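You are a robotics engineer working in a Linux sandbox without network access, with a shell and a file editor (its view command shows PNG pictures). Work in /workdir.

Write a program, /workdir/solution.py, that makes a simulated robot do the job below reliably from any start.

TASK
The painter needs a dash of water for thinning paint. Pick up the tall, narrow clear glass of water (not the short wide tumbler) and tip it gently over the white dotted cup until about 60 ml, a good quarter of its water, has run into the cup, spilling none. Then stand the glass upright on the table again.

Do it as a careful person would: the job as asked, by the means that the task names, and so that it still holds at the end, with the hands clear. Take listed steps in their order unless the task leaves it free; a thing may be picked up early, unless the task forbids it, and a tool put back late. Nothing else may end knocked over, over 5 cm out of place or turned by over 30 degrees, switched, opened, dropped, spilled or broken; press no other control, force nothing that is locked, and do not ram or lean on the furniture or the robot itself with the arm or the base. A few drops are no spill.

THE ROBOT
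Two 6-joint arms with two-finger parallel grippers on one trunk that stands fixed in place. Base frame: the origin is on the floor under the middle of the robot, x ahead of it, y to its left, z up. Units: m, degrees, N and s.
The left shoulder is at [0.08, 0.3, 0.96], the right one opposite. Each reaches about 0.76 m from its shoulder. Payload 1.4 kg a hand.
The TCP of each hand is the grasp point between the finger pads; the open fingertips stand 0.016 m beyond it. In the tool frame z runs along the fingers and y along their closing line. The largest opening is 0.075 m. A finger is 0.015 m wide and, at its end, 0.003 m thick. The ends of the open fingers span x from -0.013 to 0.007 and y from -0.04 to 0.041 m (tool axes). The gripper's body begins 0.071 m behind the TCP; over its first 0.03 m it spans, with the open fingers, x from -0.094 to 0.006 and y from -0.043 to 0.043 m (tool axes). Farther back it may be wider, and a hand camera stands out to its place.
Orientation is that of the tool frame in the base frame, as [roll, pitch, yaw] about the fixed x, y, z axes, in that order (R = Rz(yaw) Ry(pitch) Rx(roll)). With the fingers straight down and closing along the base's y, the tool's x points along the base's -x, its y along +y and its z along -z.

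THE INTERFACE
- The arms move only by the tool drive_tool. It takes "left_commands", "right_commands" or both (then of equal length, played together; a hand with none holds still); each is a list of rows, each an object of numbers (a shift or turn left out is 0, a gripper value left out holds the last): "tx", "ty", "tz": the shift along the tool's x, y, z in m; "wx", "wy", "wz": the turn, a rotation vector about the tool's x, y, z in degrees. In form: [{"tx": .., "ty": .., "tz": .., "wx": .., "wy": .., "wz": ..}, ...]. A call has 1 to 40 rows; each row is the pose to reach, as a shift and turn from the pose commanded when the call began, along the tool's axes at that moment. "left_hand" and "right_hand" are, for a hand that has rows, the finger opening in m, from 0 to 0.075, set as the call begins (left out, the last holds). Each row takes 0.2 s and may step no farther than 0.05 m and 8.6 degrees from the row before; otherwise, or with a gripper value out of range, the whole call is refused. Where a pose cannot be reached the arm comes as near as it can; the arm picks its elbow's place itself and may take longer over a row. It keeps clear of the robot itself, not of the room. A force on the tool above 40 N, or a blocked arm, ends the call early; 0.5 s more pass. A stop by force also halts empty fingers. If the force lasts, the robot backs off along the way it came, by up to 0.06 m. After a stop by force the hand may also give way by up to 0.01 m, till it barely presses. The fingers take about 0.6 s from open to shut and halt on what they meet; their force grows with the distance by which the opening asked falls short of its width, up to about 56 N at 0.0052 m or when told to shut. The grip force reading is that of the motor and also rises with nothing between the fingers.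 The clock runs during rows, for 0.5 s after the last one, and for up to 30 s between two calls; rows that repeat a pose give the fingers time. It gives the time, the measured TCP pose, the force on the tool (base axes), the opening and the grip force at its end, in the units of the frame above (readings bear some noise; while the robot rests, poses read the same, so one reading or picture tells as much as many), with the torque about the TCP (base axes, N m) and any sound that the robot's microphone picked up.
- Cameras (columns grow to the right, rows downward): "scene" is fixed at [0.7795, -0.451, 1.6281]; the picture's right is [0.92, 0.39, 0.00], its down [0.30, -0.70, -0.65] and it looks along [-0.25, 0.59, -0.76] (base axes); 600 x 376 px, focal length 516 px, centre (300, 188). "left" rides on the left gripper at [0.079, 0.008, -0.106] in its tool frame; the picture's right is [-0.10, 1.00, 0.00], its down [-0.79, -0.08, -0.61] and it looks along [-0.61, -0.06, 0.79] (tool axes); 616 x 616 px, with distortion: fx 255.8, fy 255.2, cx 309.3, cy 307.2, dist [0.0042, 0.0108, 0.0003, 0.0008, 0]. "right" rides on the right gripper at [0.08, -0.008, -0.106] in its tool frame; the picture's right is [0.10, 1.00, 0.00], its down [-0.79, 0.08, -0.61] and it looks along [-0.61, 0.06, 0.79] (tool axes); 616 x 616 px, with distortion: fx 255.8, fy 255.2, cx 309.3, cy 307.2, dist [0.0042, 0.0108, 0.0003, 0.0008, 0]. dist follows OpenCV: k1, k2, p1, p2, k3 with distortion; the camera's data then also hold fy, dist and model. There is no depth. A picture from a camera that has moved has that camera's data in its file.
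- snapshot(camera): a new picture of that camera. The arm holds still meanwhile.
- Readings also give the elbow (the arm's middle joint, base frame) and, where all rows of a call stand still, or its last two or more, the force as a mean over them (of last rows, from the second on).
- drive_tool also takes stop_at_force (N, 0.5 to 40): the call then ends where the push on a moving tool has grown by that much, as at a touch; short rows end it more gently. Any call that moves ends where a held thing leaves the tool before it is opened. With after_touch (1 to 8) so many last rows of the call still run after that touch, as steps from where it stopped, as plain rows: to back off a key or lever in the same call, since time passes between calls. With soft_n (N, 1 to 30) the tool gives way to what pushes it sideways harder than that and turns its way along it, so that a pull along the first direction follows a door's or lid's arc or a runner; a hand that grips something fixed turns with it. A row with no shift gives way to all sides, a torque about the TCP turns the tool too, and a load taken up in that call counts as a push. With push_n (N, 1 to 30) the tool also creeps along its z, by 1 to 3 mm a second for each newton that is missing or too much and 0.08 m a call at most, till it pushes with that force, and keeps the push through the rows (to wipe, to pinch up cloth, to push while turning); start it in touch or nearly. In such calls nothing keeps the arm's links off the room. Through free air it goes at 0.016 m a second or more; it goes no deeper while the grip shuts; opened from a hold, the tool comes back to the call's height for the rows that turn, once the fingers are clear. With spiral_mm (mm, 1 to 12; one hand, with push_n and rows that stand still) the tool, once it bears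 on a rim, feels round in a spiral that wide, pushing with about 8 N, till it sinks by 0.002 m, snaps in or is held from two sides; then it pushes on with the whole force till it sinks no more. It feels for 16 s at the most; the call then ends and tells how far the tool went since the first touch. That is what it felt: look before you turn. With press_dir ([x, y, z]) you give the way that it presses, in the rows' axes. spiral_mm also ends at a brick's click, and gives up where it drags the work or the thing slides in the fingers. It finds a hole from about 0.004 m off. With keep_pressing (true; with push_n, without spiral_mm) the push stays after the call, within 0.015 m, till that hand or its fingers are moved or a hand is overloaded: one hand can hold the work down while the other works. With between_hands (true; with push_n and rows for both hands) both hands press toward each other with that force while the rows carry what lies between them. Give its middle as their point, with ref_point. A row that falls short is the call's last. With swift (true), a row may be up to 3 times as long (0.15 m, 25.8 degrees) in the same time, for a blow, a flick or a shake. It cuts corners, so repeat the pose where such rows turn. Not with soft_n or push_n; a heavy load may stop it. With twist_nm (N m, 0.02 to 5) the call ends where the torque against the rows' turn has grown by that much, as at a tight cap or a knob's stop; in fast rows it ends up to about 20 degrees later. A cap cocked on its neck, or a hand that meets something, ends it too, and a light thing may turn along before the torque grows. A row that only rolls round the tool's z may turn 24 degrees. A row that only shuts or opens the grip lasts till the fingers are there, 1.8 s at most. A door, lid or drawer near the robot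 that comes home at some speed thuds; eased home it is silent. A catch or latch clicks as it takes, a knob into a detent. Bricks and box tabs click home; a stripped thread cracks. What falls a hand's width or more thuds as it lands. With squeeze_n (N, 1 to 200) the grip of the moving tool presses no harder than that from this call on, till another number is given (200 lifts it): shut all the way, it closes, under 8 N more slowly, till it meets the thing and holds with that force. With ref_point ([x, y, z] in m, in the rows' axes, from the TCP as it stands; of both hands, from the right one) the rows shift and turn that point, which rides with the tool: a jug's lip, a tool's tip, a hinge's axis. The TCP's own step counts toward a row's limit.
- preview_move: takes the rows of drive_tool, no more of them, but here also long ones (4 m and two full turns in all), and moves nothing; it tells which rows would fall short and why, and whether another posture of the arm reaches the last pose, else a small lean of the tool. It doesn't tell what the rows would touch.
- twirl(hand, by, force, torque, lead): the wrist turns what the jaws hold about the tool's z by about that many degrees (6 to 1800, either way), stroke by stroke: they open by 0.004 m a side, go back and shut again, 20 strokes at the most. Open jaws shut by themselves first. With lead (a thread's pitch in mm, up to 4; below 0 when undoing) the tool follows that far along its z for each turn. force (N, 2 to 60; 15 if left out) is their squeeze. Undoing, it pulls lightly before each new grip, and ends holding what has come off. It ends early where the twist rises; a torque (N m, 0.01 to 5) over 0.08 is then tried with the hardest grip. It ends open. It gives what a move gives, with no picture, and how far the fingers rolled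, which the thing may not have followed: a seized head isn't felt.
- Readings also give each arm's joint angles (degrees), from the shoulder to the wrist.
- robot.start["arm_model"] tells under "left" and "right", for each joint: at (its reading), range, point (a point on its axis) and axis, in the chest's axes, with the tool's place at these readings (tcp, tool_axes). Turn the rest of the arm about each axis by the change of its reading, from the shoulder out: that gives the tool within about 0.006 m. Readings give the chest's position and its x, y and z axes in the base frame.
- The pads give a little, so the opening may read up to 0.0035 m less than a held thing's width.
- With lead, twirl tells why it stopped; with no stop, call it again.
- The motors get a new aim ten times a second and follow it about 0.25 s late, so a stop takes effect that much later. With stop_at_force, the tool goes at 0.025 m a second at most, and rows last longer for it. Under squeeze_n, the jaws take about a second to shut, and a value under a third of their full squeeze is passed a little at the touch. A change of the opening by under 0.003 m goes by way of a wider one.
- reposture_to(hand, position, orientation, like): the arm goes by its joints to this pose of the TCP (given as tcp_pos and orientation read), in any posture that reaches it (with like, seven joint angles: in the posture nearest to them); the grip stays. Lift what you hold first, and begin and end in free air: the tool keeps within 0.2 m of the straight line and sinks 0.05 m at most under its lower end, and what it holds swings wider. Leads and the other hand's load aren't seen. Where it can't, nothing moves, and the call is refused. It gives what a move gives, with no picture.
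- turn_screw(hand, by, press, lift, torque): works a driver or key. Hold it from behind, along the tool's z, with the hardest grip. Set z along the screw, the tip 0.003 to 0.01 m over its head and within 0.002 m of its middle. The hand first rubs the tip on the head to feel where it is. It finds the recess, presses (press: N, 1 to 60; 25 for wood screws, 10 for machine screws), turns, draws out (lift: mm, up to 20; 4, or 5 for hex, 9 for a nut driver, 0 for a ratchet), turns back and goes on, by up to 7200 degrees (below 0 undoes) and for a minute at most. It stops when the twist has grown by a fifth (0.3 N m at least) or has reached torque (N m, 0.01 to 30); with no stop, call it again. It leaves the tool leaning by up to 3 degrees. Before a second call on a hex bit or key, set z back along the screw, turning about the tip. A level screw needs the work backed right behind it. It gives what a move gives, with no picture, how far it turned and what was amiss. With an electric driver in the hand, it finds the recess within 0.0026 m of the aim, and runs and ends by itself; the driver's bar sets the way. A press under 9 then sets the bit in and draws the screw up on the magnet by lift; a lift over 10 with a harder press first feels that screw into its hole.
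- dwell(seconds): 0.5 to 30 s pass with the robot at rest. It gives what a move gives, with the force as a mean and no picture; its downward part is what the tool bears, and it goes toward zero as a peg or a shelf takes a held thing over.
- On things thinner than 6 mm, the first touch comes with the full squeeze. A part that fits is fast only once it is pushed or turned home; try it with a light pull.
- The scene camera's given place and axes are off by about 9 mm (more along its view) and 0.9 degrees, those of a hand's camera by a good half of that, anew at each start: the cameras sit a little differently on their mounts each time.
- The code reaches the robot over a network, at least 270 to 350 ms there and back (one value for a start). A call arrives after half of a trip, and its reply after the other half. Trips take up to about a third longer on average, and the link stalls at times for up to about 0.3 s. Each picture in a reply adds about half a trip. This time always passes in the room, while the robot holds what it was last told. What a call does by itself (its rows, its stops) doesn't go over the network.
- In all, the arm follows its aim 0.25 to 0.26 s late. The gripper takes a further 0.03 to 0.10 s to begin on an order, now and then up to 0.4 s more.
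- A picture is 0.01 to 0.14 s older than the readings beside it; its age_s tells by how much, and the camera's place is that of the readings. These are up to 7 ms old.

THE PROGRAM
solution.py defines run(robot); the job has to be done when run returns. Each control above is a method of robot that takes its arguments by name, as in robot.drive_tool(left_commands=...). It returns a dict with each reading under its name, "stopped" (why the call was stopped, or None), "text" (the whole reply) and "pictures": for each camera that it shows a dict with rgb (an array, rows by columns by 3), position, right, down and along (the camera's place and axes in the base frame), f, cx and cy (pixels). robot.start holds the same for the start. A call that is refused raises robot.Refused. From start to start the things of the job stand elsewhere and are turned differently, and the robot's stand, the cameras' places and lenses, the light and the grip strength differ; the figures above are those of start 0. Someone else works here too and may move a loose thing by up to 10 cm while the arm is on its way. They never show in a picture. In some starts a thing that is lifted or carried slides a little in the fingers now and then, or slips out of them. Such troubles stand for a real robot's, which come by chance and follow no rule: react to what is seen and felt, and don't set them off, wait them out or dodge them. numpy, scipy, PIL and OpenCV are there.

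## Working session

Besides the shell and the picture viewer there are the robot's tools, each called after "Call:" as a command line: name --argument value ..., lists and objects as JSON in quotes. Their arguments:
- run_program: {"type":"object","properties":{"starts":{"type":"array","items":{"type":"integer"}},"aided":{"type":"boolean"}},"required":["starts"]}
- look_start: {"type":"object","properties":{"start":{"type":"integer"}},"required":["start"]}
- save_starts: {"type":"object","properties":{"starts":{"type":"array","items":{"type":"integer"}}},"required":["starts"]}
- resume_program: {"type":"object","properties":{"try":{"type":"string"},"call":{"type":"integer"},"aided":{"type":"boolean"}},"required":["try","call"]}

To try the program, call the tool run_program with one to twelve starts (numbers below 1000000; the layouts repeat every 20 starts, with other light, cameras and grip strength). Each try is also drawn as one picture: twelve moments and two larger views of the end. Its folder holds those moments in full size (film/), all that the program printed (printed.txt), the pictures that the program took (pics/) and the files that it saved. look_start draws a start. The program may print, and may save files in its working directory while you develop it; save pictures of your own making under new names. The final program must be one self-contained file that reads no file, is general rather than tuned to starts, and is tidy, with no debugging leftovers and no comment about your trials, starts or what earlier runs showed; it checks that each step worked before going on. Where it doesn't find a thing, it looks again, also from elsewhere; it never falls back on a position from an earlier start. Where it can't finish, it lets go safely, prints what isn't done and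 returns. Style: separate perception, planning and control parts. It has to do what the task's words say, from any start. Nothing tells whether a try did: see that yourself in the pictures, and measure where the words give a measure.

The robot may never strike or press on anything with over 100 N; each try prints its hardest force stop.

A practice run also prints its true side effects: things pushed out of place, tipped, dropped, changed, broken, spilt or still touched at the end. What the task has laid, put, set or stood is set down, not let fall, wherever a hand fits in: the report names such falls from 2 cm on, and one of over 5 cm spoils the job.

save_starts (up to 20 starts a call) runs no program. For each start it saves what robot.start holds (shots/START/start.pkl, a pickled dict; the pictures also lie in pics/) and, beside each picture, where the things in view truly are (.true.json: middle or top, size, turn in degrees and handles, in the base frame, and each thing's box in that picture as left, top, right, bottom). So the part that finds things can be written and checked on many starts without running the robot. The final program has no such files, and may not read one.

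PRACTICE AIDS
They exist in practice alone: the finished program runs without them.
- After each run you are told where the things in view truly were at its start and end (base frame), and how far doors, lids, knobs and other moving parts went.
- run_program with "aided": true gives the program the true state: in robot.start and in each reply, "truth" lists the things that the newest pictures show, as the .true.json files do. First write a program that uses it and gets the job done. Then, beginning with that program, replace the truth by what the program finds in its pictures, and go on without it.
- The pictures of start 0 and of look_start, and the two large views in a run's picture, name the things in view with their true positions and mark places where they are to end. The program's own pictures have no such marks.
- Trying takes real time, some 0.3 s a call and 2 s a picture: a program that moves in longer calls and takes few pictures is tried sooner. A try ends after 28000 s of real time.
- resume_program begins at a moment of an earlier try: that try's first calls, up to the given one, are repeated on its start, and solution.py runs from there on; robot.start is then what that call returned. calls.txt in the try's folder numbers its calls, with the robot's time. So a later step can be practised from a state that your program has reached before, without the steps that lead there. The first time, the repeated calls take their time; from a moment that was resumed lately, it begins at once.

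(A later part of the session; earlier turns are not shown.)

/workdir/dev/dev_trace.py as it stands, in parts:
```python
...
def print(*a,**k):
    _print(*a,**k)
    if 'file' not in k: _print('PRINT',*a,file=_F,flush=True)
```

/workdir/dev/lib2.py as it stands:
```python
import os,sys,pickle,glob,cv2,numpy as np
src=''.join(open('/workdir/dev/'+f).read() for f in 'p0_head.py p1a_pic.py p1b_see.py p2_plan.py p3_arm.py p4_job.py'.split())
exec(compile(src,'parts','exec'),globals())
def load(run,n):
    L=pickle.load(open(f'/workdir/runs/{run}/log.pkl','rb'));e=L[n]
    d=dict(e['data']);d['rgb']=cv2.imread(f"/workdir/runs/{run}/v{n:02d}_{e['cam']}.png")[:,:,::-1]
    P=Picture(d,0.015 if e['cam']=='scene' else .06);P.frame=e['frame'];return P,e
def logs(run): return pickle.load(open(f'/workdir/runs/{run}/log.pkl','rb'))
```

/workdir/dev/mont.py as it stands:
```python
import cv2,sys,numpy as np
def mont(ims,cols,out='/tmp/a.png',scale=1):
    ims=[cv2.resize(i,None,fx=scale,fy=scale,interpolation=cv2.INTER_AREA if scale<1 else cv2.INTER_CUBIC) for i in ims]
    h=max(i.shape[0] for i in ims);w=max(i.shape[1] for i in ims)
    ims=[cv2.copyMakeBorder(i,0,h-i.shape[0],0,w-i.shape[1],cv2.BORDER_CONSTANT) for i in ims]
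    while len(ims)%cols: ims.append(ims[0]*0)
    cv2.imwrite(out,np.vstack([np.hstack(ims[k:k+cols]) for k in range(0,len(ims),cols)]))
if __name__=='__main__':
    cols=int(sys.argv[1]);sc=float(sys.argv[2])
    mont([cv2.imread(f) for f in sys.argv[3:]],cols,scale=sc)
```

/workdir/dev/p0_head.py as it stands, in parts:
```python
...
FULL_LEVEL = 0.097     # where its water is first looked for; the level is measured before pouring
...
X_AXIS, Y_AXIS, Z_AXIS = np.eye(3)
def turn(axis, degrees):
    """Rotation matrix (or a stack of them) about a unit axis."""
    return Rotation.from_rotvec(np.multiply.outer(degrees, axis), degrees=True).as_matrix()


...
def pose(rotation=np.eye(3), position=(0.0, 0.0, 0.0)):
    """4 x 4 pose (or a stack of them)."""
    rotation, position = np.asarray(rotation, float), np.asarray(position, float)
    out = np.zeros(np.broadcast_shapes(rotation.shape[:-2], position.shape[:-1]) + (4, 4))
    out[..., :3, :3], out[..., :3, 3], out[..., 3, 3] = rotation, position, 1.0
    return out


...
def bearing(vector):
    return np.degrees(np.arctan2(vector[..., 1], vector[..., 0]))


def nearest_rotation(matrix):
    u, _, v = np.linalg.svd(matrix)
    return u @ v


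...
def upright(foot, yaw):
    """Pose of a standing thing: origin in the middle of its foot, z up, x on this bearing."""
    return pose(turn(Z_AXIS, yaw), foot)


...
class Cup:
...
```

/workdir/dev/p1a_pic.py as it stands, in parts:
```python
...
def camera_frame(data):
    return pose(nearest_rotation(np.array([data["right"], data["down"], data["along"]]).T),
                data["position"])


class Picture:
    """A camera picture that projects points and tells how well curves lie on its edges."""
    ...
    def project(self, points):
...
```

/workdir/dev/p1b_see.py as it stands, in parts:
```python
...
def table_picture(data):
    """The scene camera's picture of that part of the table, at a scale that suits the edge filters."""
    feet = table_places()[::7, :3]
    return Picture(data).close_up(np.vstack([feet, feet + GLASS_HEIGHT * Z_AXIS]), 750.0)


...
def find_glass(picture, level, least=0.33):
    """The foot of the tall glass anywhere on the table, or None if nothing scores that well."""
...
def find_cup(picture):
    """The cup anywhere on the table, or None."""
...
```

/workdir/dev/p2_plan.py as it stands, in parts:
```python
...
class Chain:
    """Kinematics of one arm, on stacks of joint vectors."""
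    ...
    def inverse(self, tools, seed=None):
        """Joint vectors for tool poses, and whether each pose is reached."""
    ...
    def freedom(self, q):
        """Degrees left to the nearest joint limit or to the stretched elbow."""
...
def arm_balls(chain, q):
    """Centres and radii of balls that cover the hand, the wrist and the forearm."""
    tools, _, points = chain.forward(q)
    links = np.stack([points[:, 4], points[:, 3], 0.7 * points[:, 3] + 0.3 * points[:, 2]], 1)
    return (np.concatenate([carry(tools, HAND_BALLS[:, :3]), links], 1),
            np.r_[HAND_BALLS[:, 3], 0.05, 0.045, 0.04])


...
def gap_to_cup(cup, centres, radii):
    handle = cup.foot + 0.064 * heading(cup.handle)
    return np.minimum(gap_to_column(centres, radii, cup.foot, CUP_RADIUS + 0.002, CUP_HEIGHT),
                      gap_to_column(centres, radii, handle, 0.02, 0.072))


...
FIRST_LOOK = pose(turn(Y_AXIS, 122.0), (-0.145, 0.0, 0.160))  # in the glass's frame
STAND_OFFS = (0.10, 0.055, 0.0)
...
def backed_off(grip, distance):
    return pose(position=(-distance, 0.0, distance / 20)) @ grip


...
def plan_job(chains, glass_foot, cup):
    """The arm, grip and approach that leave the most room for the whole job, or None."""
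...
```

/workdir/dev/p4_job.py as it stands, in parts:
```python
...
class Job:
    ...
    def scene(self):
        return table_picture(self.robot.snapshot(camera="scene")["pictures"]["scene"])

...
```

View /tmp/a.png

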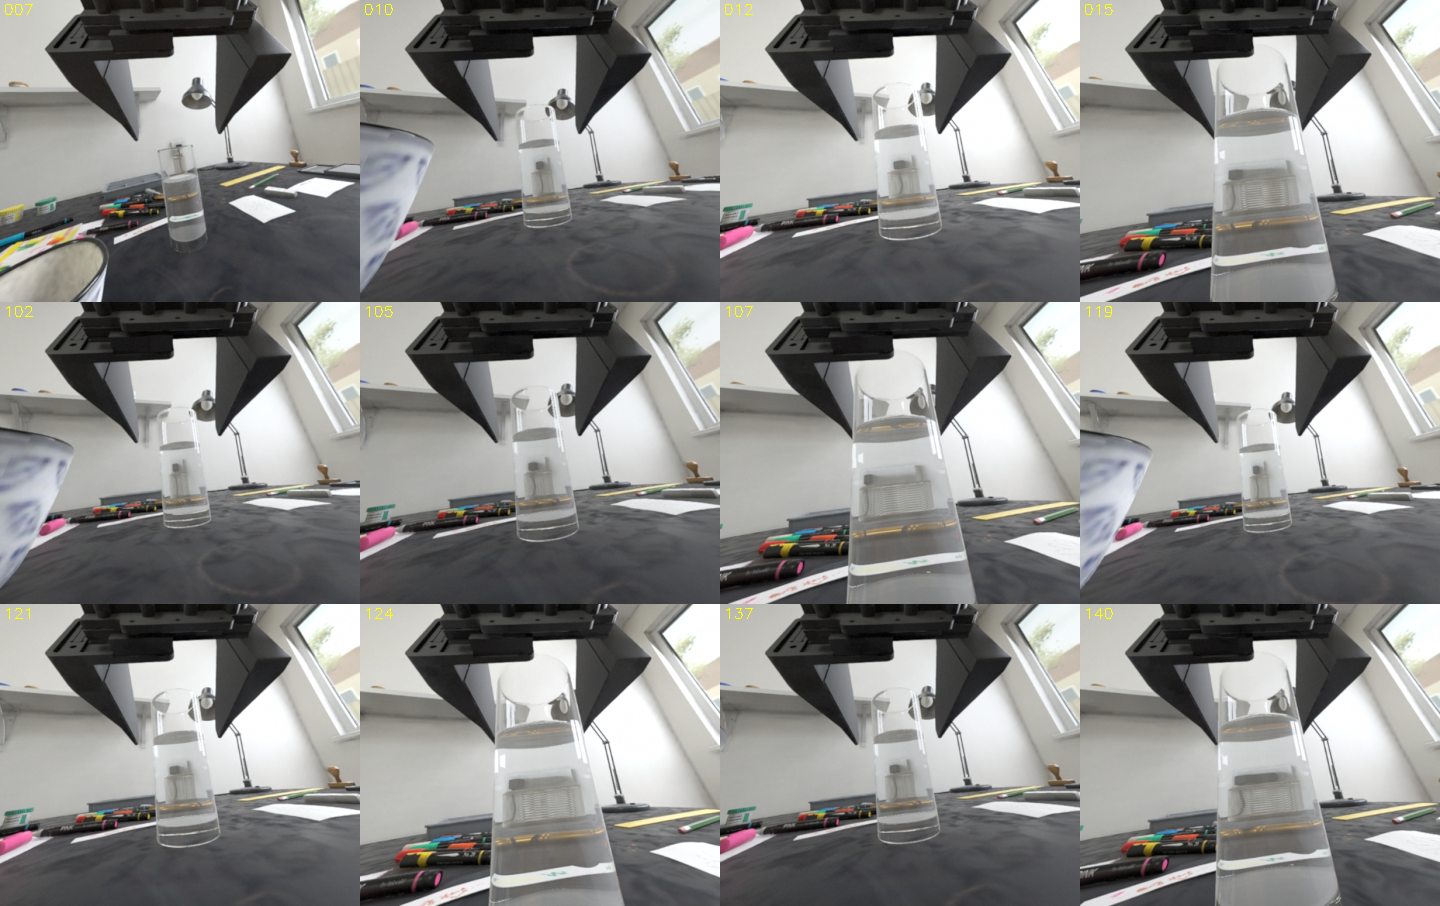

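```bash
cd /workdir/dev; cat > ad4.py <<'EOF'
exec(open('/workdir/dev/lib2.py').read())
import json
from multiprocessing import Pool
L=pickle.load(open('lay.pkl','rb'));s=L[0][0];chains={h:Chain(s,h) for h in('left','right')}
R='../runs/038_start2000/pics/'
def one(n):
    f=R+n+'_scene.png'
    d=json.load(open(f[:-4]+'.json'));d['rgb']=cv2.imread(f)[:,:,::-1];P=table_picture(d)
    foot,cup=find_glass(P,FULL_LEVEL),find_cup(P);p=plan_job(chains,foot,cup);ch=chains[p.hand]
    place=upright(foot,p.yaw);ways=np.array([FIRST_LOOK]+[backed_off(p.grip,d) for d in STAND_OFFS])
    q,ok=ch.inverse(place@ways);true=Cup(np.r_[.614,.138,.76]+foot-(.728,-.018,.76),cup.handle)
    return f"{n} glass {foot[:2].round(3)} cup {cup.foot[:2].round(3)} h {cup.handle:.0f} -> {p.hand} {p.grip[2,3]} yaw {p.yaw:.0f} cost {p.cost:.1f} free {ch.freedom(q).round()} gap {(gap_to_cup(cup,*arm_balls(ch,q))*1e3).round()} true gap {(gap_to_cup(true,*arm_balls(ch,q))*1e3).round()}"
ns=sorted(os.path.basename(f)[:3] for f in glob.glob(R+'*scene.png'))[1::2]
with Pool(2) as P: print('\n'.join(P.map(one,ns[:12])))
EOF
OMP_NUM_THREADS=1 python ad4.py
```

```text
003 glass [ 0.738 -0.008] cup [0.639 0.149] h 155 -> left 0.089 yaw -14 cost 5.5 free [64. 52. 51. 13.] gap [83. 33. 33. 55.] true gap [81. 29. 34. 52.]
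023 glass [ 0.738 -0.008] cup [0.639 0.15 ] h 155 -> left 0.089 yaw -14 cost 5.5 free [64. 52. 51. 13.] gap [83. 33. 34. 55.] true gap [81. 29. 34. 52.]
040 glass [ 0.738 -0.008] cup [0.639 0.149] h 155 -> left 0.089 yaw -14 cost 5.5 free [64. 52. 51. 13.] gap [83. 33. 34. 55.] true gap [81. 29. 34. 52.]
062 glass [ 0.738 -0.008] cup [0.639 0.149] h 155 -> left 0.089 yaw -14 cost 5.5 free [64. 52. 51. 13.] gap [83. 33. 33. 55.] true gap [81. 29. 34. 52.]
081 glass [ 0.738 -0.008] cup [0.639 0.149] h 155 -> left 0.089 yaw -14 cost 5.5 free [64. 52. 51. 13.] gap [83. 33. 33. 55.] true gap [81. 29. 34. 52.]
097 glass [ 0.738 -0.008] cup [0.639 0.149] h 155 -> left 0.089 yaw -14 cost 5.5 free [64. 52. 51. 13.] gap [83. 33. 33. 55.] true gap [81. 29. 34. 52.]
114 glass [ 0.738 -0.008] cup [0.639 0.149] h 155 -> left 0.089 yaw -14 cost 5.5 free [64. 52. 51. 13.] gap [83. 33. 33. 55.] true gap [81. 29. 34. 52.]
130 glass [ 0.738 -0.008] cup [0.637 0.148] h 147 -> left 0.089 yaw -14 cost 5.5 free [64. 52. 51. 13.] gap [82. 32. 33. 54.] true gap [81. 29. 34. 52.]
146 glass [ 0.738 -0.008] cup [0.629 0.147] h 121 -> left 0.096 yaw -14 cost 5.5 free [64. 43. 52. 22.] gap [81. 32. 34. 53.] true gap [81. 31. 35. 53.]
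162 glass [ 0.738 -0.008] cup [0.629 0.148] h 121 -> left 0.096 yaw -14 cost 5.5 free [64. 43. 52. 22.] gap [81. 32. 34. 53.] true gap [81. 31. 35. 53.]
182 glass [ 0.738 -0.008] cup [0.629 0.148] h 121 -> left 0.096 yaw -14 cost 5.5 free [64. 43. 52. 22.] gap [81. 32. 35. 53.] true gap [81. 31. 35. 53.]
204 glass [ 0.738 -0.008] cup [0.629 0.148] h 121 -> left 0.096 yaw -14 cost 5.5 free [64. 43. 52. 22.] gap [81. 32. 35. 53.] true gap [81. 31. 35. 53.]
```

```bash
cd /workdir/dev; cat > ad5.py <<'EOF'
exec(open('/workdir/dev/lib2.py').read())
import json
from mont import mont
R='../runs/038_start2000/pics/';ims=[]
for n in '114 116 130 132 146 148'.split():
    f=R+n+'_scene.png';d=json.load(open(f[:-4]+'.json'));d['rgb']=cv2.imread(f);P=Picture(d);c=P.project(np.array([.63,.13,.8]))
    M=np.array([[2.2,0,105-2.2*c[0]],[0,2.2,130-2.2*c[1]]]);o=cv2.warpAffine(d['rgb'],M,(210,210),flags=cv2.INTER_CUBIC);cv2.putText(o,n,(3,14),0,.5,(0,255,255));ims.append(o)
mont(ims,6)
def mount(hand):
    s=1 if hand=='left' else -1
    return pose(nearest_rotation(np.array([(-.1*s,1,0),(-.79,-.08*s,-.61),(-.61,-.06*s,.79)]).T),(.079,.008*s,-.106))
for f in sorted(glob.glob(R+'*_left.json'))[1:45]:
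    d=json.load(open(f));T=camera_frame(d)@np.linalg.inv(mount('left'))
    print(os.path.basename(f)[:3],(T[:3,3]*1e3).round().astype(int),f'y{bearing(T[:3,2]):.0f} p{np.degrees(np.arcsin(-T[2,2])):.0f} r{np.degrees(np.arcsin(T[2,1])):.0f}',end=' | ')
L=pickle.load(open('lay.pkl','rb'));s,foot,cf,h=L[0];ch=Chain(s,'left');cup=Cup(cf,h)
a=ch.inverse(pose(turn(Z_AXIS,25)@turn(Y_AXIS,170),(.3,.42,.98))[None])[0][0];b=ch.inverse((upright(foot,-14)@FIRST_LOOK)[None])[0][0]
q=np.linspace(a,b,11);print('\nswing gaps',(gap_to_cup(cup,*arm_balls(ch,q))*1e3).round())
EOF
OMP_NUM_THREADS=1 python ad5.py
```

```text
007 [596  26 921] y-15 p32 r-0 | 010 [641  16 840] y-16 p18 r-4 | 012 [686   1 838] y-15 p18 r-5 | 015 [741 -19 853] y-15 p16 r-5 | 027 [585  24 908] y-15 p35 r-4 | 030 [638  10 843] y-14 p18 r-5 | 033 [685  -4 840] y-14 p18 r-5 | 044 [586  27 910] y-14 p35 r-4 | 047 [640  10 840] y-14 p18 r-5 | 049 [684  -1 839] y-14 p18 r-5 | 052 [741 -18 856] y-15 p16 r-5 | 054 [730 -13 833] y-15 p18 r-5 | 066 [586  22 908] y-15 p35 r-5 | 069 [639  11 846] y-13 p18 r-5 | 071 [684  -1 838] y-14 p18 r-5 | 074 [740 -19 848] y-15 p17 r-5 | 085 [585  25 909] y-15 p35 r-5 | 087 [640  10 843] y-14 p18 r-5 | 090 [684  -3 840] y-14 p18 r-5 | 100 [592  24 913] y-14 p34 r-4 | 102 [638  15 840] y-14 p18 r-5 | 105 [683  -1 839] y-15 p18 r-4 | 107 [731 -15 812] y-15 p21 r-4 | 117 [587  26 909] y-15 p35 r-4 | 119 [639  15 842] y-15 p18 r-5 | 121 [685  -1 840] y-15 p18 r-5 | 124 [732 -13 808] y-15 p21 r-4 | 133 [587  23 911] y-15 p34 r-4 | 135 [640  12 844] y-15 p18 r-5 | 137 [684   0 839] y-15 p18 r-5 | 140 [730 -12 802] y-15 p22 r-4 | 149 [589  26 909] y-15 p35 r-4 | 151 [637   6 850] y-14 p13 r-5 | 153 [684  -4 846] y-14 p13 r-5 | 156 [740 -19 837] y-14 p14 r-5 | 165 [588  26 911] y-14 p34 r-4 |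 167 [639  13 847] y-14 p13 r-5 | 169 [686  -4 847] y-14 p13 r-5 | 171 [740 -18 836] y-15 p14 r-5 | 174 [733 -15 840] y-15 p13 r-5 | 176 [741 -20 840] y-15 p15 r-5 | 185 [585  25 908] y-15 p36 r-4 | 187 [638   7 849] y-14 p14 r-5 | 189 [685  -3 846] y-14 p13 r-5 | 
swing gaps [327. 291. 251. 209. 166. 126.  97.  84.  80.  79.  81.]
```

View /tmp/a.png

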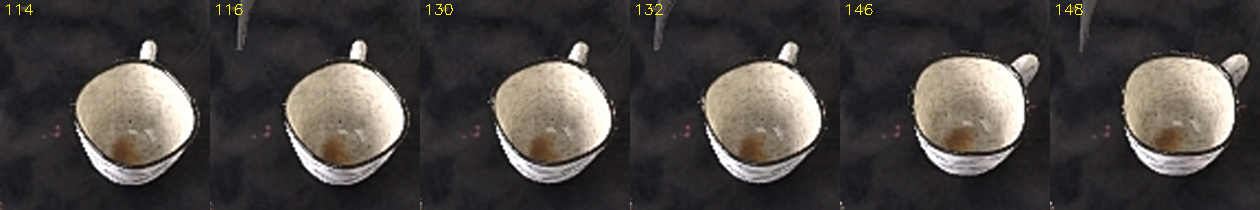

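```bash
cd /workdir; ls; ls dev; wc -l dev/p*.py; cat dev/mk.sh; ls runs | tail -8
```

```text
__pycache__
crops.py
dev
dump.py
pics
runs
shots
solution.py
start0
ad1.py
ad2.py
ad3.py
ad4.py
ad5.py
an1.py
an2.py
c1.py
cam.py
cs1.py
cs2.py
cs3.py
cupset.py
data.py
dev_log.py
dev_trace.py
devlib.py
drops.py
e1.py
e2.py
e3.py
e4.py
e5.py
e6.py
e7.py
f1.py
final_v1.py
final_v2.py
fits.pkl
g1.py
g2.pkl
g2.py
gaps.sh
hookA.py
hookB.py
hookC.py
kin.py
lay.pkl
lib2.py
mk.sh
mont.py
mot.py
moved.py
mv1.py
mv2.py
near.py
o1.pkl
o1.py
p0_head.py
p1a_old.py
p1a_pic.py
p1b_see.py
p2_old.py
p2_plan.py
p2_plan_v1.bak
p3_arm.py
p3_arm_v1.bak
p3_old.py
p4_job.py
p4_job_v1.bak
prof.pkl
pud.py
qc.py
s1.py
s2.py
seq.py
sm.sh
t1.py
t2.py
t3.py
t4.py
t5.py
th1.py
th2.py
tl1.py
tl2.py
tmp_hook.py
v6.py
verify.py
w1.py
w2.py
w3.py
wl1.py
wl2.py
wl3.py
wl4.py
xp1.py
xp_head.py
z1.py
z2.py
z3.py
z4.py
z5.py
  131 dev/p0_head.py
   95 dev/p1a_old.py
  115 dev/p1a_pic.py
  238 dev/p1b_see.py
  206 dev/p2_old.py
  264 dev/p2_plan.py
  161 dev/p3_arm.py
   86 dev/p3_old.py
  342 dev/p4_job.py
   11 dev/pud.py
 1649 total
#!/bin/sh
cd /workdir/dev; cat p0_head.py p1a_pic.py p1b_see.py p2_plan.py p3_arm.py p4_job.py "$@" > ../solution.py; python -m py_compile ../solution.py && wc -l ../solution.py
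038_start2002
038_start2003
038_start2004
038_start2005
038_start2006
038_start2007
038_start2008
038_start2009
```

```bash
cd /workdir/dev; cat p0_head.py p2_plan.py
```

```text
"""Pour about 60 ml of water from the tall glass into the dotted cup and stand the glass back.

Parts: geometry, perception (pictures to places and water levels), planning (kinematics,
clearance, choice of grasp and pour) and control (moving the soft arms, the job's steps).
Lengths are in m, angles in degrees, volumes in ml.
"""
from dataclasses import dataclass
from functools import cached_property

import cv2
import numpy as np
from scipy.optimize import brentq, least_squares
from scipy.spatial.transform import Rotation

# ---------------------------------------------------------------- the things

TABLE_Z = 0.76
WANTED_ML = 60.0

GLASS_HEIGHT = 0.150
GLASS_FOOT_RADIUS = 0.0297
GLASS_RIM_RADIUS = 0.0316
GLASS_WALL = 0.0012
GLASS_BASE = 0.0137    # thickness of its bottom
GLASS_WEIGHT = 2.85    # N, empty
GLASS_BALANCE = 0.058  # height of its centre of mass
FULL_LEVEL = 0.097     # where its water is first looked for; the level is measured before pouring
WATER_WEIGHT = 0.0098  # N a ml
WATER_INDEX = 1.33

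CUP_HEIGHT = 0.076
CUP_RADIUS = 0.050
CUP_PROFILE = np.polyfit((0.008, 0.020, 0.035, 0.050, 0.068),  # radius of its wall by height
                         (0.032, 0.0358, 0.042, 0.0446, 0.0459), 3)

# ------------------------------------------------------------------ geometry

X_AXIS, Y_AXIS, Z_AXIS = np.eye(3)


def turn(axis, degrees):
    """Rotation matrix (or a stack of them) about a unit axis."""
    return Rotation.from_rotvec(np.multiply.outer(degrees, axis), degrees=True).as_matrix()


def rotvec(rotation):
    return Rotation.from_matrix(rotation).as_rotvec(degrees=True)


def pose(rotation=np.eye(3), position=(0.0, 0.0, 0.0)):
    """4 x 4 pose (or a stack of them)."""
    rotation, position = np.asarray(rotation, float), np.asarray(position, float)
    out = np.zeros(np.broadcast_shapes(rotation.shape[:-2], position.shape[:-1]) + (4, 4))
    out[..., :3, :3], out[..., :3, 3], out[..., 3, 3] = rotation, position, 1.0
    return out


def carry(frame, points):
    """Points given in a frame (or a stack of frames), expressed in its parent."""
    return points @ np.swapaxes(frame[..., :3, :3], -1, -2) + frame[..., None, :3, 3]


def unit(vectors):
    return vectors / np.maximum(np.linalg.norm(vectors, axis=-1, keepdims=True), 1e-12)


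def heading(degrees):
    a = np.radians(degrees)
    return np.stack([np.cos(a), np.sin(a), np.zeros_like(a)], -1)


def bearing(vector):
    return np.degrees(np.arctan2(vector[..., 1], vector[..., 0]))


def nearest_rotation(matrix):
    u, _, v = np.linalg.svd(matrix)
    return u @ v


def blend(start, end, share):
    """The pose (or poses) at this share of the straight way from start to end."""
    spin = rotvec(end[:3, :3] @ start[:3, :3].T)
    return pose(turn(spin, share) @ start[:3, :3],
                start[:3, 3] + np.multiply.outer(share, end[:3, 3] - start[:3, 3]))


def between(start, end, step, swing):
    """Poses from start (left out) to end, no farther apart than this step and this turn."""
    shift = np.linalg.norm(end[:3, 3] - start[:3, 3])
    spin = np.linalg.norm(rotvec(end[:3, :3] @ start[:3, :3].T))
    count = int(np.ceil(max(shift / step, spin / swing, 1)))
    return blend(start, end, np.arange(1, count + 1) / count)


def glass_radius(height):
    return GLASS_FOOT_RADIUS + (GLASS_RIM_RADIUS - GLASS_FOOT_RADIUS) * height / GLASS_HEIGHT


def inner_radius(height):
    return glass_radius(height) - GLASS_WALL


def upright(foot, yaw):
    """Pose of a standing thing: origin in the middle of its foot, z up, x on this bearing."""
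    return pose(turn(Z_AXIS, yaw), foot)


def water_ml(level, tilt=0.0):
    """Water in the glass when it stands at this level on the side toward which the glass tips."""
    radius = inner_radius((level + GLASS_BASE) / 2)
    across = np.linspace(-radius, radius, 401)
    depth = np.maximum(level - GLASS_BASE - (radius - across) * np.tan(np.radians(tilt)), 0)
    return 1e6 * (depth * 2 * np.sqrt(np.abs(radius ** 2 - across ** 2))).sum() * radius / 200


def level_of(millilitres):
    return brentq(lambda level: water_ml(level) - millilitres, GLASS_BASE, GLASS_HEIGHT)


def brim_tilt(millilitres):
    """Tilt at which this much water reaches the lip."""
    return brentq(lambda tilt: water_ml(GLASS_HEIGHT, tilt) - millilitres, 0.0, 89.0)


@dataclass
class Cup:
    foot: np.ndarray
    handle: float  # bearing


# ------------------------------------------------------------------ planning

class Chain:
    """Kinematics of one arm, on stacks of joint vectors."""

    STIFFNESS = np.array([80.0, 80.0, 80.0, 10.0, 10.0, 10.0])  # N m / rad
    SIDE_POSTURE = np.array([0.0, 50.0, 90.0, -30.0, 90.0, 0.0])

    def __init__(self, start, hand):
        model = start["arm_model"][hand]
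        chest = pose(np.array(start["chest axes"]).T, start["chest position"])
        self.joints = [i for i, axis in enumerate(model["axis"]) if any(axis)]
        self.home = np.array(model["at"])[self.joints]
        self.limits = np.array(model["range"])[self.joints]
        self.axes = unit(np.array(model["axis"])[self.joints] @ chest[:3, :3].T)
        self.points = carry(chest, np.array(model["point"])[self.joints])
        self.tool = chest @ pose(nearest_rotation(np.array(model["tool_axes"]).T), model["tcp"])

    def forward(self, q):
        """Tool poses, with each joint's axis and a point on it."""
        frame, axes, points = pose(position=np.zeros((len(q), 3))), [], []
        for axis, point, angle in zip(self.axes, self.points, (q - self.home).T):
            axes.append(frame[:, :3, :3] @ axis)
            points.append(carry(frame, point[None])[:, 0])
            spin = turn(axis, angle)
            frame = frame @ pose(spin, point - spin @ point)
        return frame @ self.tool, np.stack(axes, 1), np.stack(points, 1)

    def inverse(self, tools, seed=None):
        """Joint vectors for tool poses, and whether each pose is reached."""
        q = np.tile(self.SIDE_POSTURE if seed is None else seed, (len(tools), 1))
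        if seed is None:
            q[:, 0] = bearing(tools[:, :3, 3] - self.points[0]) * self.axes[0, 2]
        for _ in range(30):
            now, axes, points = self.forward(q)
            spin = np.radians(rotvec(tools[:, :3, :3] @ np.swapaxes(now[:, :3, :3], 1, 2)))
            error = np.hstack([tools[:, :3, 3] - now[:, :3, 3], 0.2 * spin])
            miss = np.linalg.norm(error, axis=1)
            if miss.max() < 1e-4:
                break
            jac = np.concatenate([np.cross(axes, now[:, None, :3, 3] - points), 0.2 * axes], 2)
            step = np.linalg.solve(jac @ np.swapaxes(jac, 1, 2) + 3e-5 * np.eye(6),
                                   jac @ error[..., None])[..., 0]
            step = np.degrees(step)
            step *= 15 / np.maximum(np.abs(step).max(1, keepdims=True), 15)
            q = np.clip(q + step, *self.limits.T)
        return q, miss < 1e-3

    def sag(self, q, weight, centre):
        """How far the joints give way under a weight (N) at a point of the tool frame."""
        tools, axes, points = self.forward(q)
        lever = np.cross(axes, carry(tools, centre[None]) - points)[..., 2]
        return np.degrees(-lever * np.reshape(weight, (-1, 1)) / self.STIFFNESS)

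    def droop(self, q, weight, centre):
        """The rotation vector by which the tool dips under such a weight."""
        return np.einsum("nj,njk->nk", self.sag(q, weight, centre), self.forward(q)[1])

    def yielding(self, q, centre):
        """For each joint, the way (1 or -1) in which it lets a loaded tool dip, or else 0."""
        share = self.forward(q[None])[1][0] @ unit(self.droop(q[None], 1.0, centre)[0])
        return np.sign(share) * (np.abs(share) > 0.3)

    def freedom(self, q):
        """Degrees left to the nearest joint limit or to the stretched elbow."""
        _, _, points = self.forward(q)
        upper, fore = unit(points[:, 2] - points[:, 1]), unit(points[:, 3] - points[:, 2])
        bend = np.degrees(np.arccos(np.clip((upper * fore).sum(1), -1, 1)))
        margin = np.minimum(q - self.limits[:, 0], self.limits[:, 1] - q).min(1)
        return np.minimum(margin, bend - 5)


# Balls (x, y, z, radius) that cover the hand, in the tool frame.
HAND_BALLS = np.array(
    [(x, side * y, z, r) for side in (-1, 1) for x, y, z, r in (
        (-0.003, 0.038, 0.008, 0.008), (-0.005, 0.040, -0.012, 0.010),
        (-0.006, 0.043, -0.034, 0.012), (-0.003, 0.052, -0.058, 0.011),
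        (-0.028, 0.042, -0.058, 0.013), (-0.012, 0.026, -0.087, 0.020),
        (-0.044, 0.026, -0.087, 0.020), (-0.076, 0.026, -0.087, 0.020))]
    + [(-0.044, 0.0, -0.125, 0.040), (0.015, 0.0, -0.120, 0.012),
       (0.045, 0.0, -0.115, 0.012), (0.082, 0.0, -0.112, 0.021)])
GLASS_BALLS = np.array([(0.0, 0.0, z, glass_radius(z)) for z in np.linspace(0.03, 0.12, 7)]
                       + [(*(glass_radius(z) - 0.006) * heading(a)[:2], z, 0.006)
                          for z in (0.005, 0.132, 0.145) for a in np.arange(0.0, 360, 30)])


def arm_balls(chain, q):
    """Centres and radii of balls that cover the hand, the wrist and the forearm."""
    tools, _, points = chain.forward(q)
    links = np.stack([points[:, 4], points[:, 3], 0.7 * points[:, 3] + 0.3 * points[:, 2]], 1)
    return (np.concatenate([carry(tools, HAND_BALLS[:, :3]), links], 1),
            np.r_[HAND_BALLS[:, 3], 0.05, 0.045, 0.04])


def gap_to_column(centres, radii, foot, radius, height):
    """Least gap between balls and an upright cylinder."""
    out = np.linalg.norm(centres[..., :2] - foot[:2], axis=-1) - radius
    over = centres[..., 2] - foot[2] - height
    gap = np.hypot(np.maximum(out, 0), np.maximum(over, 0)) + np.minimum(np.maximum(out, over), 0)
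    return (gap - radii).min(-1)


def gap_to_cup(cup, centres, radii):
    handle = cup.foot + 0.064 * heading(cup.handle)
    return np.minimum(gap_to_column(centres, radii, cup.foot, CUP_RADIUS + 0.002, CUP_HEIGHT),
                      gap_to_column(centres, radii, handle, 0.02, 0.072))


def side_grip(pitch, height):
    """Pose of the tool in the glass's frame: fingers level across it, camera underneath."""
    return pose(turn(Y_AXIS, 90.0 + pitch), (0.003, 0.0, height))


GRIPS = [side_grip(*grip) for grip in ((20, 0.082), (15, 0.089), (10, 0.096), (5, 0.103))]
HIGHEST_GRIP = 0.113  # any higher, the fingers are too near the lip
FIRST_LOOK = pose(turn(Y_AXIS, 122.0), (-0.145, 0.0, 0.160))  # in the glass's frame
STAND_OFFS = (0.10, 0.055, 0.0)
CARRY_HEIGHT = 0.03
EASY_DROOP = 9.5  # with much more, the loaded tool rests so far off its aim that it counts as blocked


def balance_point(grip):
    """The held glass's centre of mass in the tool frame."""
    return carry(np.linalg.inv(grip), GLASS_BALANCE * Z_AXIS[None])[0]


def backed_off(grip, distance):
    return pose(position=(-distance, 0.0, distance / 20)) @ grip


def raised(frame, height):
    return pose(position=height * Z_AXIS) @ frame


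@dataclass
class Pour:
    direction: float  # bearing in which the glass tips
    spin: float       # turn of the glass's frame about its own axis, from that bearing
    rise: float       # height of the lip over the cup's rim

    def poses(self, cup, tilts):
        """Poses of the glass that bring its lip over the cup as it tips."""
        tilts = np.asarray(tilts, float)
        back = np.interp(tilts, (0, 30, 45, 56, 62), (0.105, 0.068, 0.042, 0.022, 0.013))
        low = CUP_HEIGHT + self.rise
        height = np.interp(tilts, (0, 45, 56, 62, 70),
                           (GLASS_HEIGHT + CARRY_HEIGHT, low + 0.028, low + 0.014, low + 0.007, low))
        lip = cup.foot - np.outer(back, heading(self.direction)) + np.outer(height, Z_AXIS)
        lean = turn(Z_AXIS, self.direction) @ turn(Y_AXIS, tilts)
        return pose(lean @ turn(Z_AXIS, self.spin),
                    lip - lean @ (GLASS_RIM_RADIUS, 0.0, GLASS_HEIGHT))


@dataclass
class Plan:
    hand: str
    grip: np.ndarray
    yaw: float
    cost: float


def shortfall(value, wanted):
    return np.maximum(1 - value / wanted, 0)


def room(chain, grip, glasses, cup):
    """For poses of the held glass: the arm's joints, its freedom and the gaps to cup and table."""
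    q, reached = chain.inverse(glasses @ grip)
    centres, radii = arm_balls(chain, q)
    cup_gap = np.minimum(gap_to_cup(cup, centres, radii),
                         gap_to_cup(cup, carry(glasses, GLASS_BALLS[:, :3]), GLASS_BALLS[:, 3]))
    table_gap = (centres[..., 2] - radii).min(1) - cup.foot[2]
    return q, np.where(reached, chain.freedom(q), -1.0), cup_gap, table_gap


def excess_droop(chain, q, grip, margin=0.0):
    """By how many degrees the full glass would make the tool dip more than is easy."""
    weight = GLASS_WEIGHT + WATER_WEIGHT * water_ml(FULL_LEVEL)
    droop = np.linalg.norm(chain.droop(q, weight, balance_point(grip)), axis=1)
    return np.maximum(droop + margin - EASY_DROOP, 0)


def plan_hover(chain, grip, place, cup):
    """Pose of the glass just over a place, turned and drawn in till the arm bears it easily."""
    swings, backs = (grid.ravel() for grid in np.meshgrid(np.arange(-40.0, 41, 10), np.arange(5) / 40))
    glasses = raised(place, CARRY_HEIGHT) @ pose(turn(Z_AXIS, swings), -np.outer(backs, X_AXIS))
    q, freedom, cup_gap, _ = room(chain, grip, glasses, cup)
    cost = (8 * shortfall(cup_gap, 0.03) + shortfall(cup_gap, 0.2) + 4 * shortfall(freedom, 25.0)
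            + 3 * excess_droop(chain, q, grip, margin=0.2) + np.abs(swings) / 50 + 12 * backs)
    return glasses[np.argmin(cost)]


def plan_pour(chain, grip, cup, glass_foot):
    """The best way to tip the glass over the cup with this grip, and its cost."""
    tilts = (0, 20, 40, 56, 62, 68, 76)
    outward = bearing(cup.foot - chain.points[0])
    pours = [Pour(outward + side * (spin + swing), -side * spin, rise)
             for side in (-1, 1) for swing in range(-45, 46, 15) for spin in (65, 75, 90)
             for rise in (0.035, 0.045, 0.056)]
    glasses = np.concatenate([pour.poses(cup, tilts) for pour in pours])
    q, freedom, cup_gap, table_gap = room(chain, grip, glasses, cup)
    risk = (6 * shortfall(cup_gap, 0.02) + 4 * shortfall(table_gap, 0.02)
            + 3 * shortfall(freedom, 35.0) + np.abs(q[:, 4] - 90) / 100
            + 4 * excess_droop(chain, q, grip))
    risk[(freedom < 6) | (cup_gap < 0.006) | (table_gap < 0.008)] = np.inf
    way = np.linalg.norm(glasses[::len(tilts), :2, 3] - glass_foot[:2], axis=1)
    cost = risk.reshape(len(pours), -1).max(1) + 5 * way + [
        30 * pour.rise + abs(abs(pour.spin) - 70) / 40 for pour in pours]
    best = int(np.argmin(cost))
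    return pours[best], cost[best]


def approach_risk(chain, grip, places, cup):
    """The risk of coming at (or leaving) the glass in each of these poses; infinite if it can't be done."""
    ways = np.array([FIRST_LOOK, raised(grip, CARRY_HEIGHT)]
                    + [backed_off(grip, distance) for distance in STAND_OFFS])
    q, reached = chain.inverse((places[:, None] @ ways).reshape(-1, 4, 4))
    cup_gap, freedom = gap_to_cup(cup, *arm_balls(chain, q)), chain.freedom(q)
    risk = 5 * shortfall(cup_gap, 0.04) + 3 * shortfall(freedom, 35.0)
    risk[~reached | (freedom < 4) | (cup_gap < 0.008)] = np.inf
    return risk.reshape(len(places), -1).max(1)


def plan_approach(chain, grip, glass_foot, cup):
    """The best bearing on which to come at the glass with this grip, and its cost."""
    swings = np.arange(-50.0, 51, 10)
    yaws = bearing(glass_foot - chain.points[0]) + swings
    cost = approach_risk(chain, grip, upright(glass_foot, yaws), cup) + np.abs(swings) / 50
    best = int(np.argmin(cost))
    return yaws[best], cost[best]


def plan_return(chain, grip, place, under_hand, cup):
    """Where to stand the glass: as it stood or, if the cup is in the way now, otherwise near by."""
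    places = [place] + [upright(foot, plan_approach(chain, grip, foot, cup)[0])
                        for foot in (place[:3, 3], under_hand[:3, 3])]
    risks = approach_risk(chain, grip, np.array(places), cup)
    gaps = gap_to_cup(cup, carry(np.array(places), GLASS_BALLS[:, :3]), GLASS_BALLS[:, 3])
    free = np.isfinite(risks) & (gaps > 0.015)
    return places[np.argmax(free)] if free.any() else under_hand


def plan_carry(chain, grip, start, end, cup):
    """Poses of the upright glass from start to end: straight, or over the cup if that is in the way."""
    straight = between(start, end, 0.015, 4.0)
    gaps = room(chain, grip, straight, cup)[2]
    if gaps.min() >= min(0.015, gaps[0], gaps[-1]) - 0.002:
        return straight
    corners = [start, raised(start, CUP_HEIGHT), raised(end, CUP_HEIGHT), end]
    return np.concatenate([between(a, b, 0.02, 5.0) for a, b in zip(corners, corners[1:])])


def plan_job(chains, glass_foot, cup):
    """The arm, grip and approach that leave the most room for the whole job, or None."""
    plans = []
    for hand, chain in chains.items():
        for rank, grip in enumerate(GRIPS):
            yaw, cost = plan_approach(chain, grip, glass_foot, cup)
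            if np.isfinite(cost):
                cost += plan_pour(chain, grip, cup, glass_foot)[1] + 0.4 * rank
                plans.append(Plan(hand, grip, yaw, cost))
    return min((p for p in plans if np.isfinite(p.cost)), key=lambda p: p.cost, default=None)
```

```bash
cd /workdir/dev; cat p3_arm.py
```

```text
# ---------------------------------------------------------- control: the arms

class Halt(Exception):
    """A step did not work."""


class Arm:
    """One soft arm. Its poses are the readings, set right by what its camera has seen."""

    FRICTION = np.array([0.22, 0.75, 0.5, 0.8, 0.4, 0.25])    # degrees by which a joint trails
    LOADED_FRICTION = np.array([0.22, 1.05, 0.5, 0.6, 0.4, 0.25])
    OFFSET_SPREAD = np.array([0.5, 0.5, 0.7, 2.5, 2.0, 2.5])  # degrees by which it may be misread
    EASING = (-1.0, -1.4, -1.4, -1.4, 0.0, 1.2)  # last downward leads under a load, as shares of friction

    def __init__(self, robot, hand):
        self.robot, self.hand = robot, hand
        self.side = 1 if hand == "left" else -1
        self.chain = Chain(robot.start, hand)
        self.weight, self.centre = 0.0, np.zeros(3)
        self.lead, self.bias, self.offset = np.zeros((3, 6))
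        self.verticals = []
        self.adrift = False  # a stop has changed the aim
        self._note(robot.start)
        self.command = self.goal = self.reading
        self.given_mount = np.linalg.inv(self.reading) @ camera_frame(robot.start["pictures"][hand])
        self.mount = self.given_mount

    @property
    def q(self):
        return self.angles + self.offset

    @property
    def tool(self):
        return self.chain.forward(self.q[None])[0][0]

    @property
    def width(self):
        return self.reply[f"{self.hand}_width"]

    @property
    def propped(self):
        """Whether the tool has ended well above its goal, as when the table bears what it holds."""
        return self.tool[2, 3] > self.goal[2, 3] + 0.018

    def _read(self, reading, seed):
        self.reading = reading
        self.angles = self.chain.inverse(reading[None], seed)[0][0]

    def _note(self, reply):
        self.reply = reply
        spin = Rotation.from_euler("xyz", reply[f"{self.hand}_orientation"], degrees=True)
        self._read(pose(spin.as_matrix(), reply[f"{self.hand}_tcp_pos"]),
                   np.array(reply[f"{self.hand}_joint angles"])[self.chain.joints])

    def _call(self, control, command, **arguments):
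        try:
            self._note(control(**arguments))
        except self.robot.Refused as refusal:
            raise Halt(f"a move of the {self.hand} arm was refused: {refusal}") from None
        self.command = command
        if self.reply["stopped"]:
            self.command, self.adrift = self.reading, True
            raise Halt(f"the {self.hand} arm was stopped: {self.reply['stopped']}")

    def _send(self, commands, **options):
        commands = np.concatenate([between(a, b, 0.048, 8.2)
                                   for a, b in zip([self.command, *commands], commands)])
        for part in np.array_split(commands, (len(commands) + 39) // 40):
            steps = np.linalg.inv(self.command) @ part
            rows = [dict(zip(("tx", "ty", "tz", "wx", "wy", "wz"), row))
                    for row in np.hstack([steps[:, :3, 3], rotvec(steps[:, :3, :3])]).tolist()]
            self._call(self.robot.drive_tool, part[-1], **{f"{self.hand}_commands": rows}, **options)

    def _follow(self, path, weights):
        """Follow joint vectors, leading each joint by its friction and its sag under the weights."""
        friction, leads = self.FRICTION, []
        if weights.any():
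            yielding = self.chain.yielding(path[-1], self.centre)
            friction, self.bias = self.LOADED_FRICTION, np.where(yielding, 0.0, self.bias)
        for move in np.diff(np.vstack([self.q, path]), axis=0):
            self.lead = np.clip(self.lead + 3 * move, -friction, friction)
            leads.append(self.lead)
        if weights[-1]:
            # A tool that rests far off its aim counts as blocked. Coming to rest from a little
            # above, it is nearest to it: friction then bears all that it can of the weight.
            leads += [np.where(yielding, share * friction * yielding, self.lead) for share in self.EASING]
            path = np.vstack([path, [path[-1]] * len(self.EASING)])
            weights = np.r_[weights, [weights[-1]] * len(self.EASING)]
        aims = path - self.offset + self.bias - self.chain.sag(path, weights, self.centre) + leads
        self.lead, self.weight, self.goal = leads[-1], weights[-1], self.chain.forward(path[-1:])[0][0]
        self._send(self.chain.forward(aims)[0])
        if not self.propped:
            self.bias = np.clip(self.bias + 0.6 * (path[-1] - self.q), -1.5, 1.5)

    def run(self, tools, weights=None):
        """Go to the first of the poses and through the others, one a row, bearing these weights."""
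        way_in = between(self.tool, tools[0], 0.016, 5.0)[:-1]
        path, reached = self.chain.inverse(np.concatenate([way_in, tools]), self.q)
        if not reached.all():
            raise Halt(f"the {self.hand} arm cannot reach where it has to go")
        weights = np.full(len(tools), self.weight) if weights is None else weights
        self._follow(path, np.r_[np.full(len(way_in), self.weight), weights])

    def line(self, tool, step=0.012):
        self.run(between(self.tool, tool, step, 4.0))

    def swing_to(self, tool):
        """Go by the joints, empty and in free air."""
        goal = self.chain.inverse(tool[None])[0][0]
        count = int(np.abs(goal - self.q).max() / 5) + 2
        self._follow(np.linspace(self.q, goal, count + 1)[1:], np.zeros(count))

    def _aim_anew(self, tool, **options):
        self.lead, self.bias = np.zeros((2, 6))
        self._call(self.robot.reposture_to, tool, hand=self.hand, position=tool[:3, 3].tolist(),
                   orientation=Rotation.from_matrix(tool[:3, :3]).as_euler("xyz", True).tolist(),
                   **options)
        self.adrift = False

    def park(self):
        """Go up and aside, out of the way of the other arm and of the scene camera."""
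        self._aim_anew(pose(turn(Z_AXIS, 25 * self.side) @ turn(Y_AXIS, 170),
                            (0.30, 0.42 * self.side, 0.98)))

    def stay(self, weight):
        """Aim anew at the present pose, bearing this weight: after a stop the aim is not known."""
        aim = self.angles - self.chain.sag(self.q[None], weight, self.centre)
        self.weight = weight
        self._aim_anew(self.chain.forward(aim)[0][0], like=self.reply[f"{self.hand}_joint angles"])

    def fingers(self, width):
        self._send(np.repeat(self.command[None], 4, 0), **{f"{self.hand}_hand": width})

    def look(self):
        picture = Picture(self.robot.snapshot(camera=self.hand)["pictures"][self.hand], doubt=0.06)
        self._read(picture.frame @ np.linalg.inv(self.given_mount), self.angles)
        picture.frame = self.tool @ self.mount
        return picture

    def calibrate(self, picture):
        """Set the camera's place right by a picture of the open fingers."""
        error = mount_error(picture, self.tool)
        if error is not None:
            self.mount = pose(position=error) @ self.mount
            picture.frame = self.tool @ self.mount

    def straighten(self, glass):
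        """Set the readings right by the standing glass, and give its pose anew."""
        seen = np.linalg.inv(self.tool) @ glass
        self.verticals = self.verticals[-2:] + [(self.angles, seen[:3, 2])]
        angles, axes = (np.array(column) for column in zip(*self.verticals))

        def misfit(offset):
            ups = self.chain.forward(angles + offset)[0][:, :3, :3] @ axes[..., None]
            return np.r_[offset / self.OFFSET_SPREAD, np.degrees(ups[:, :2]).ravel() / 0.5]

        self.offset = least_squares(misfit, self.offset).x
        middle = carry(self.tool @ seen, GLASS_HEIGHT / 2 * Z_AXIS[None])[0]
        return upright(middle - GLASS_HEIGHT / 2 * Z_AXIS, bearing(glass[:3, 0]))
```

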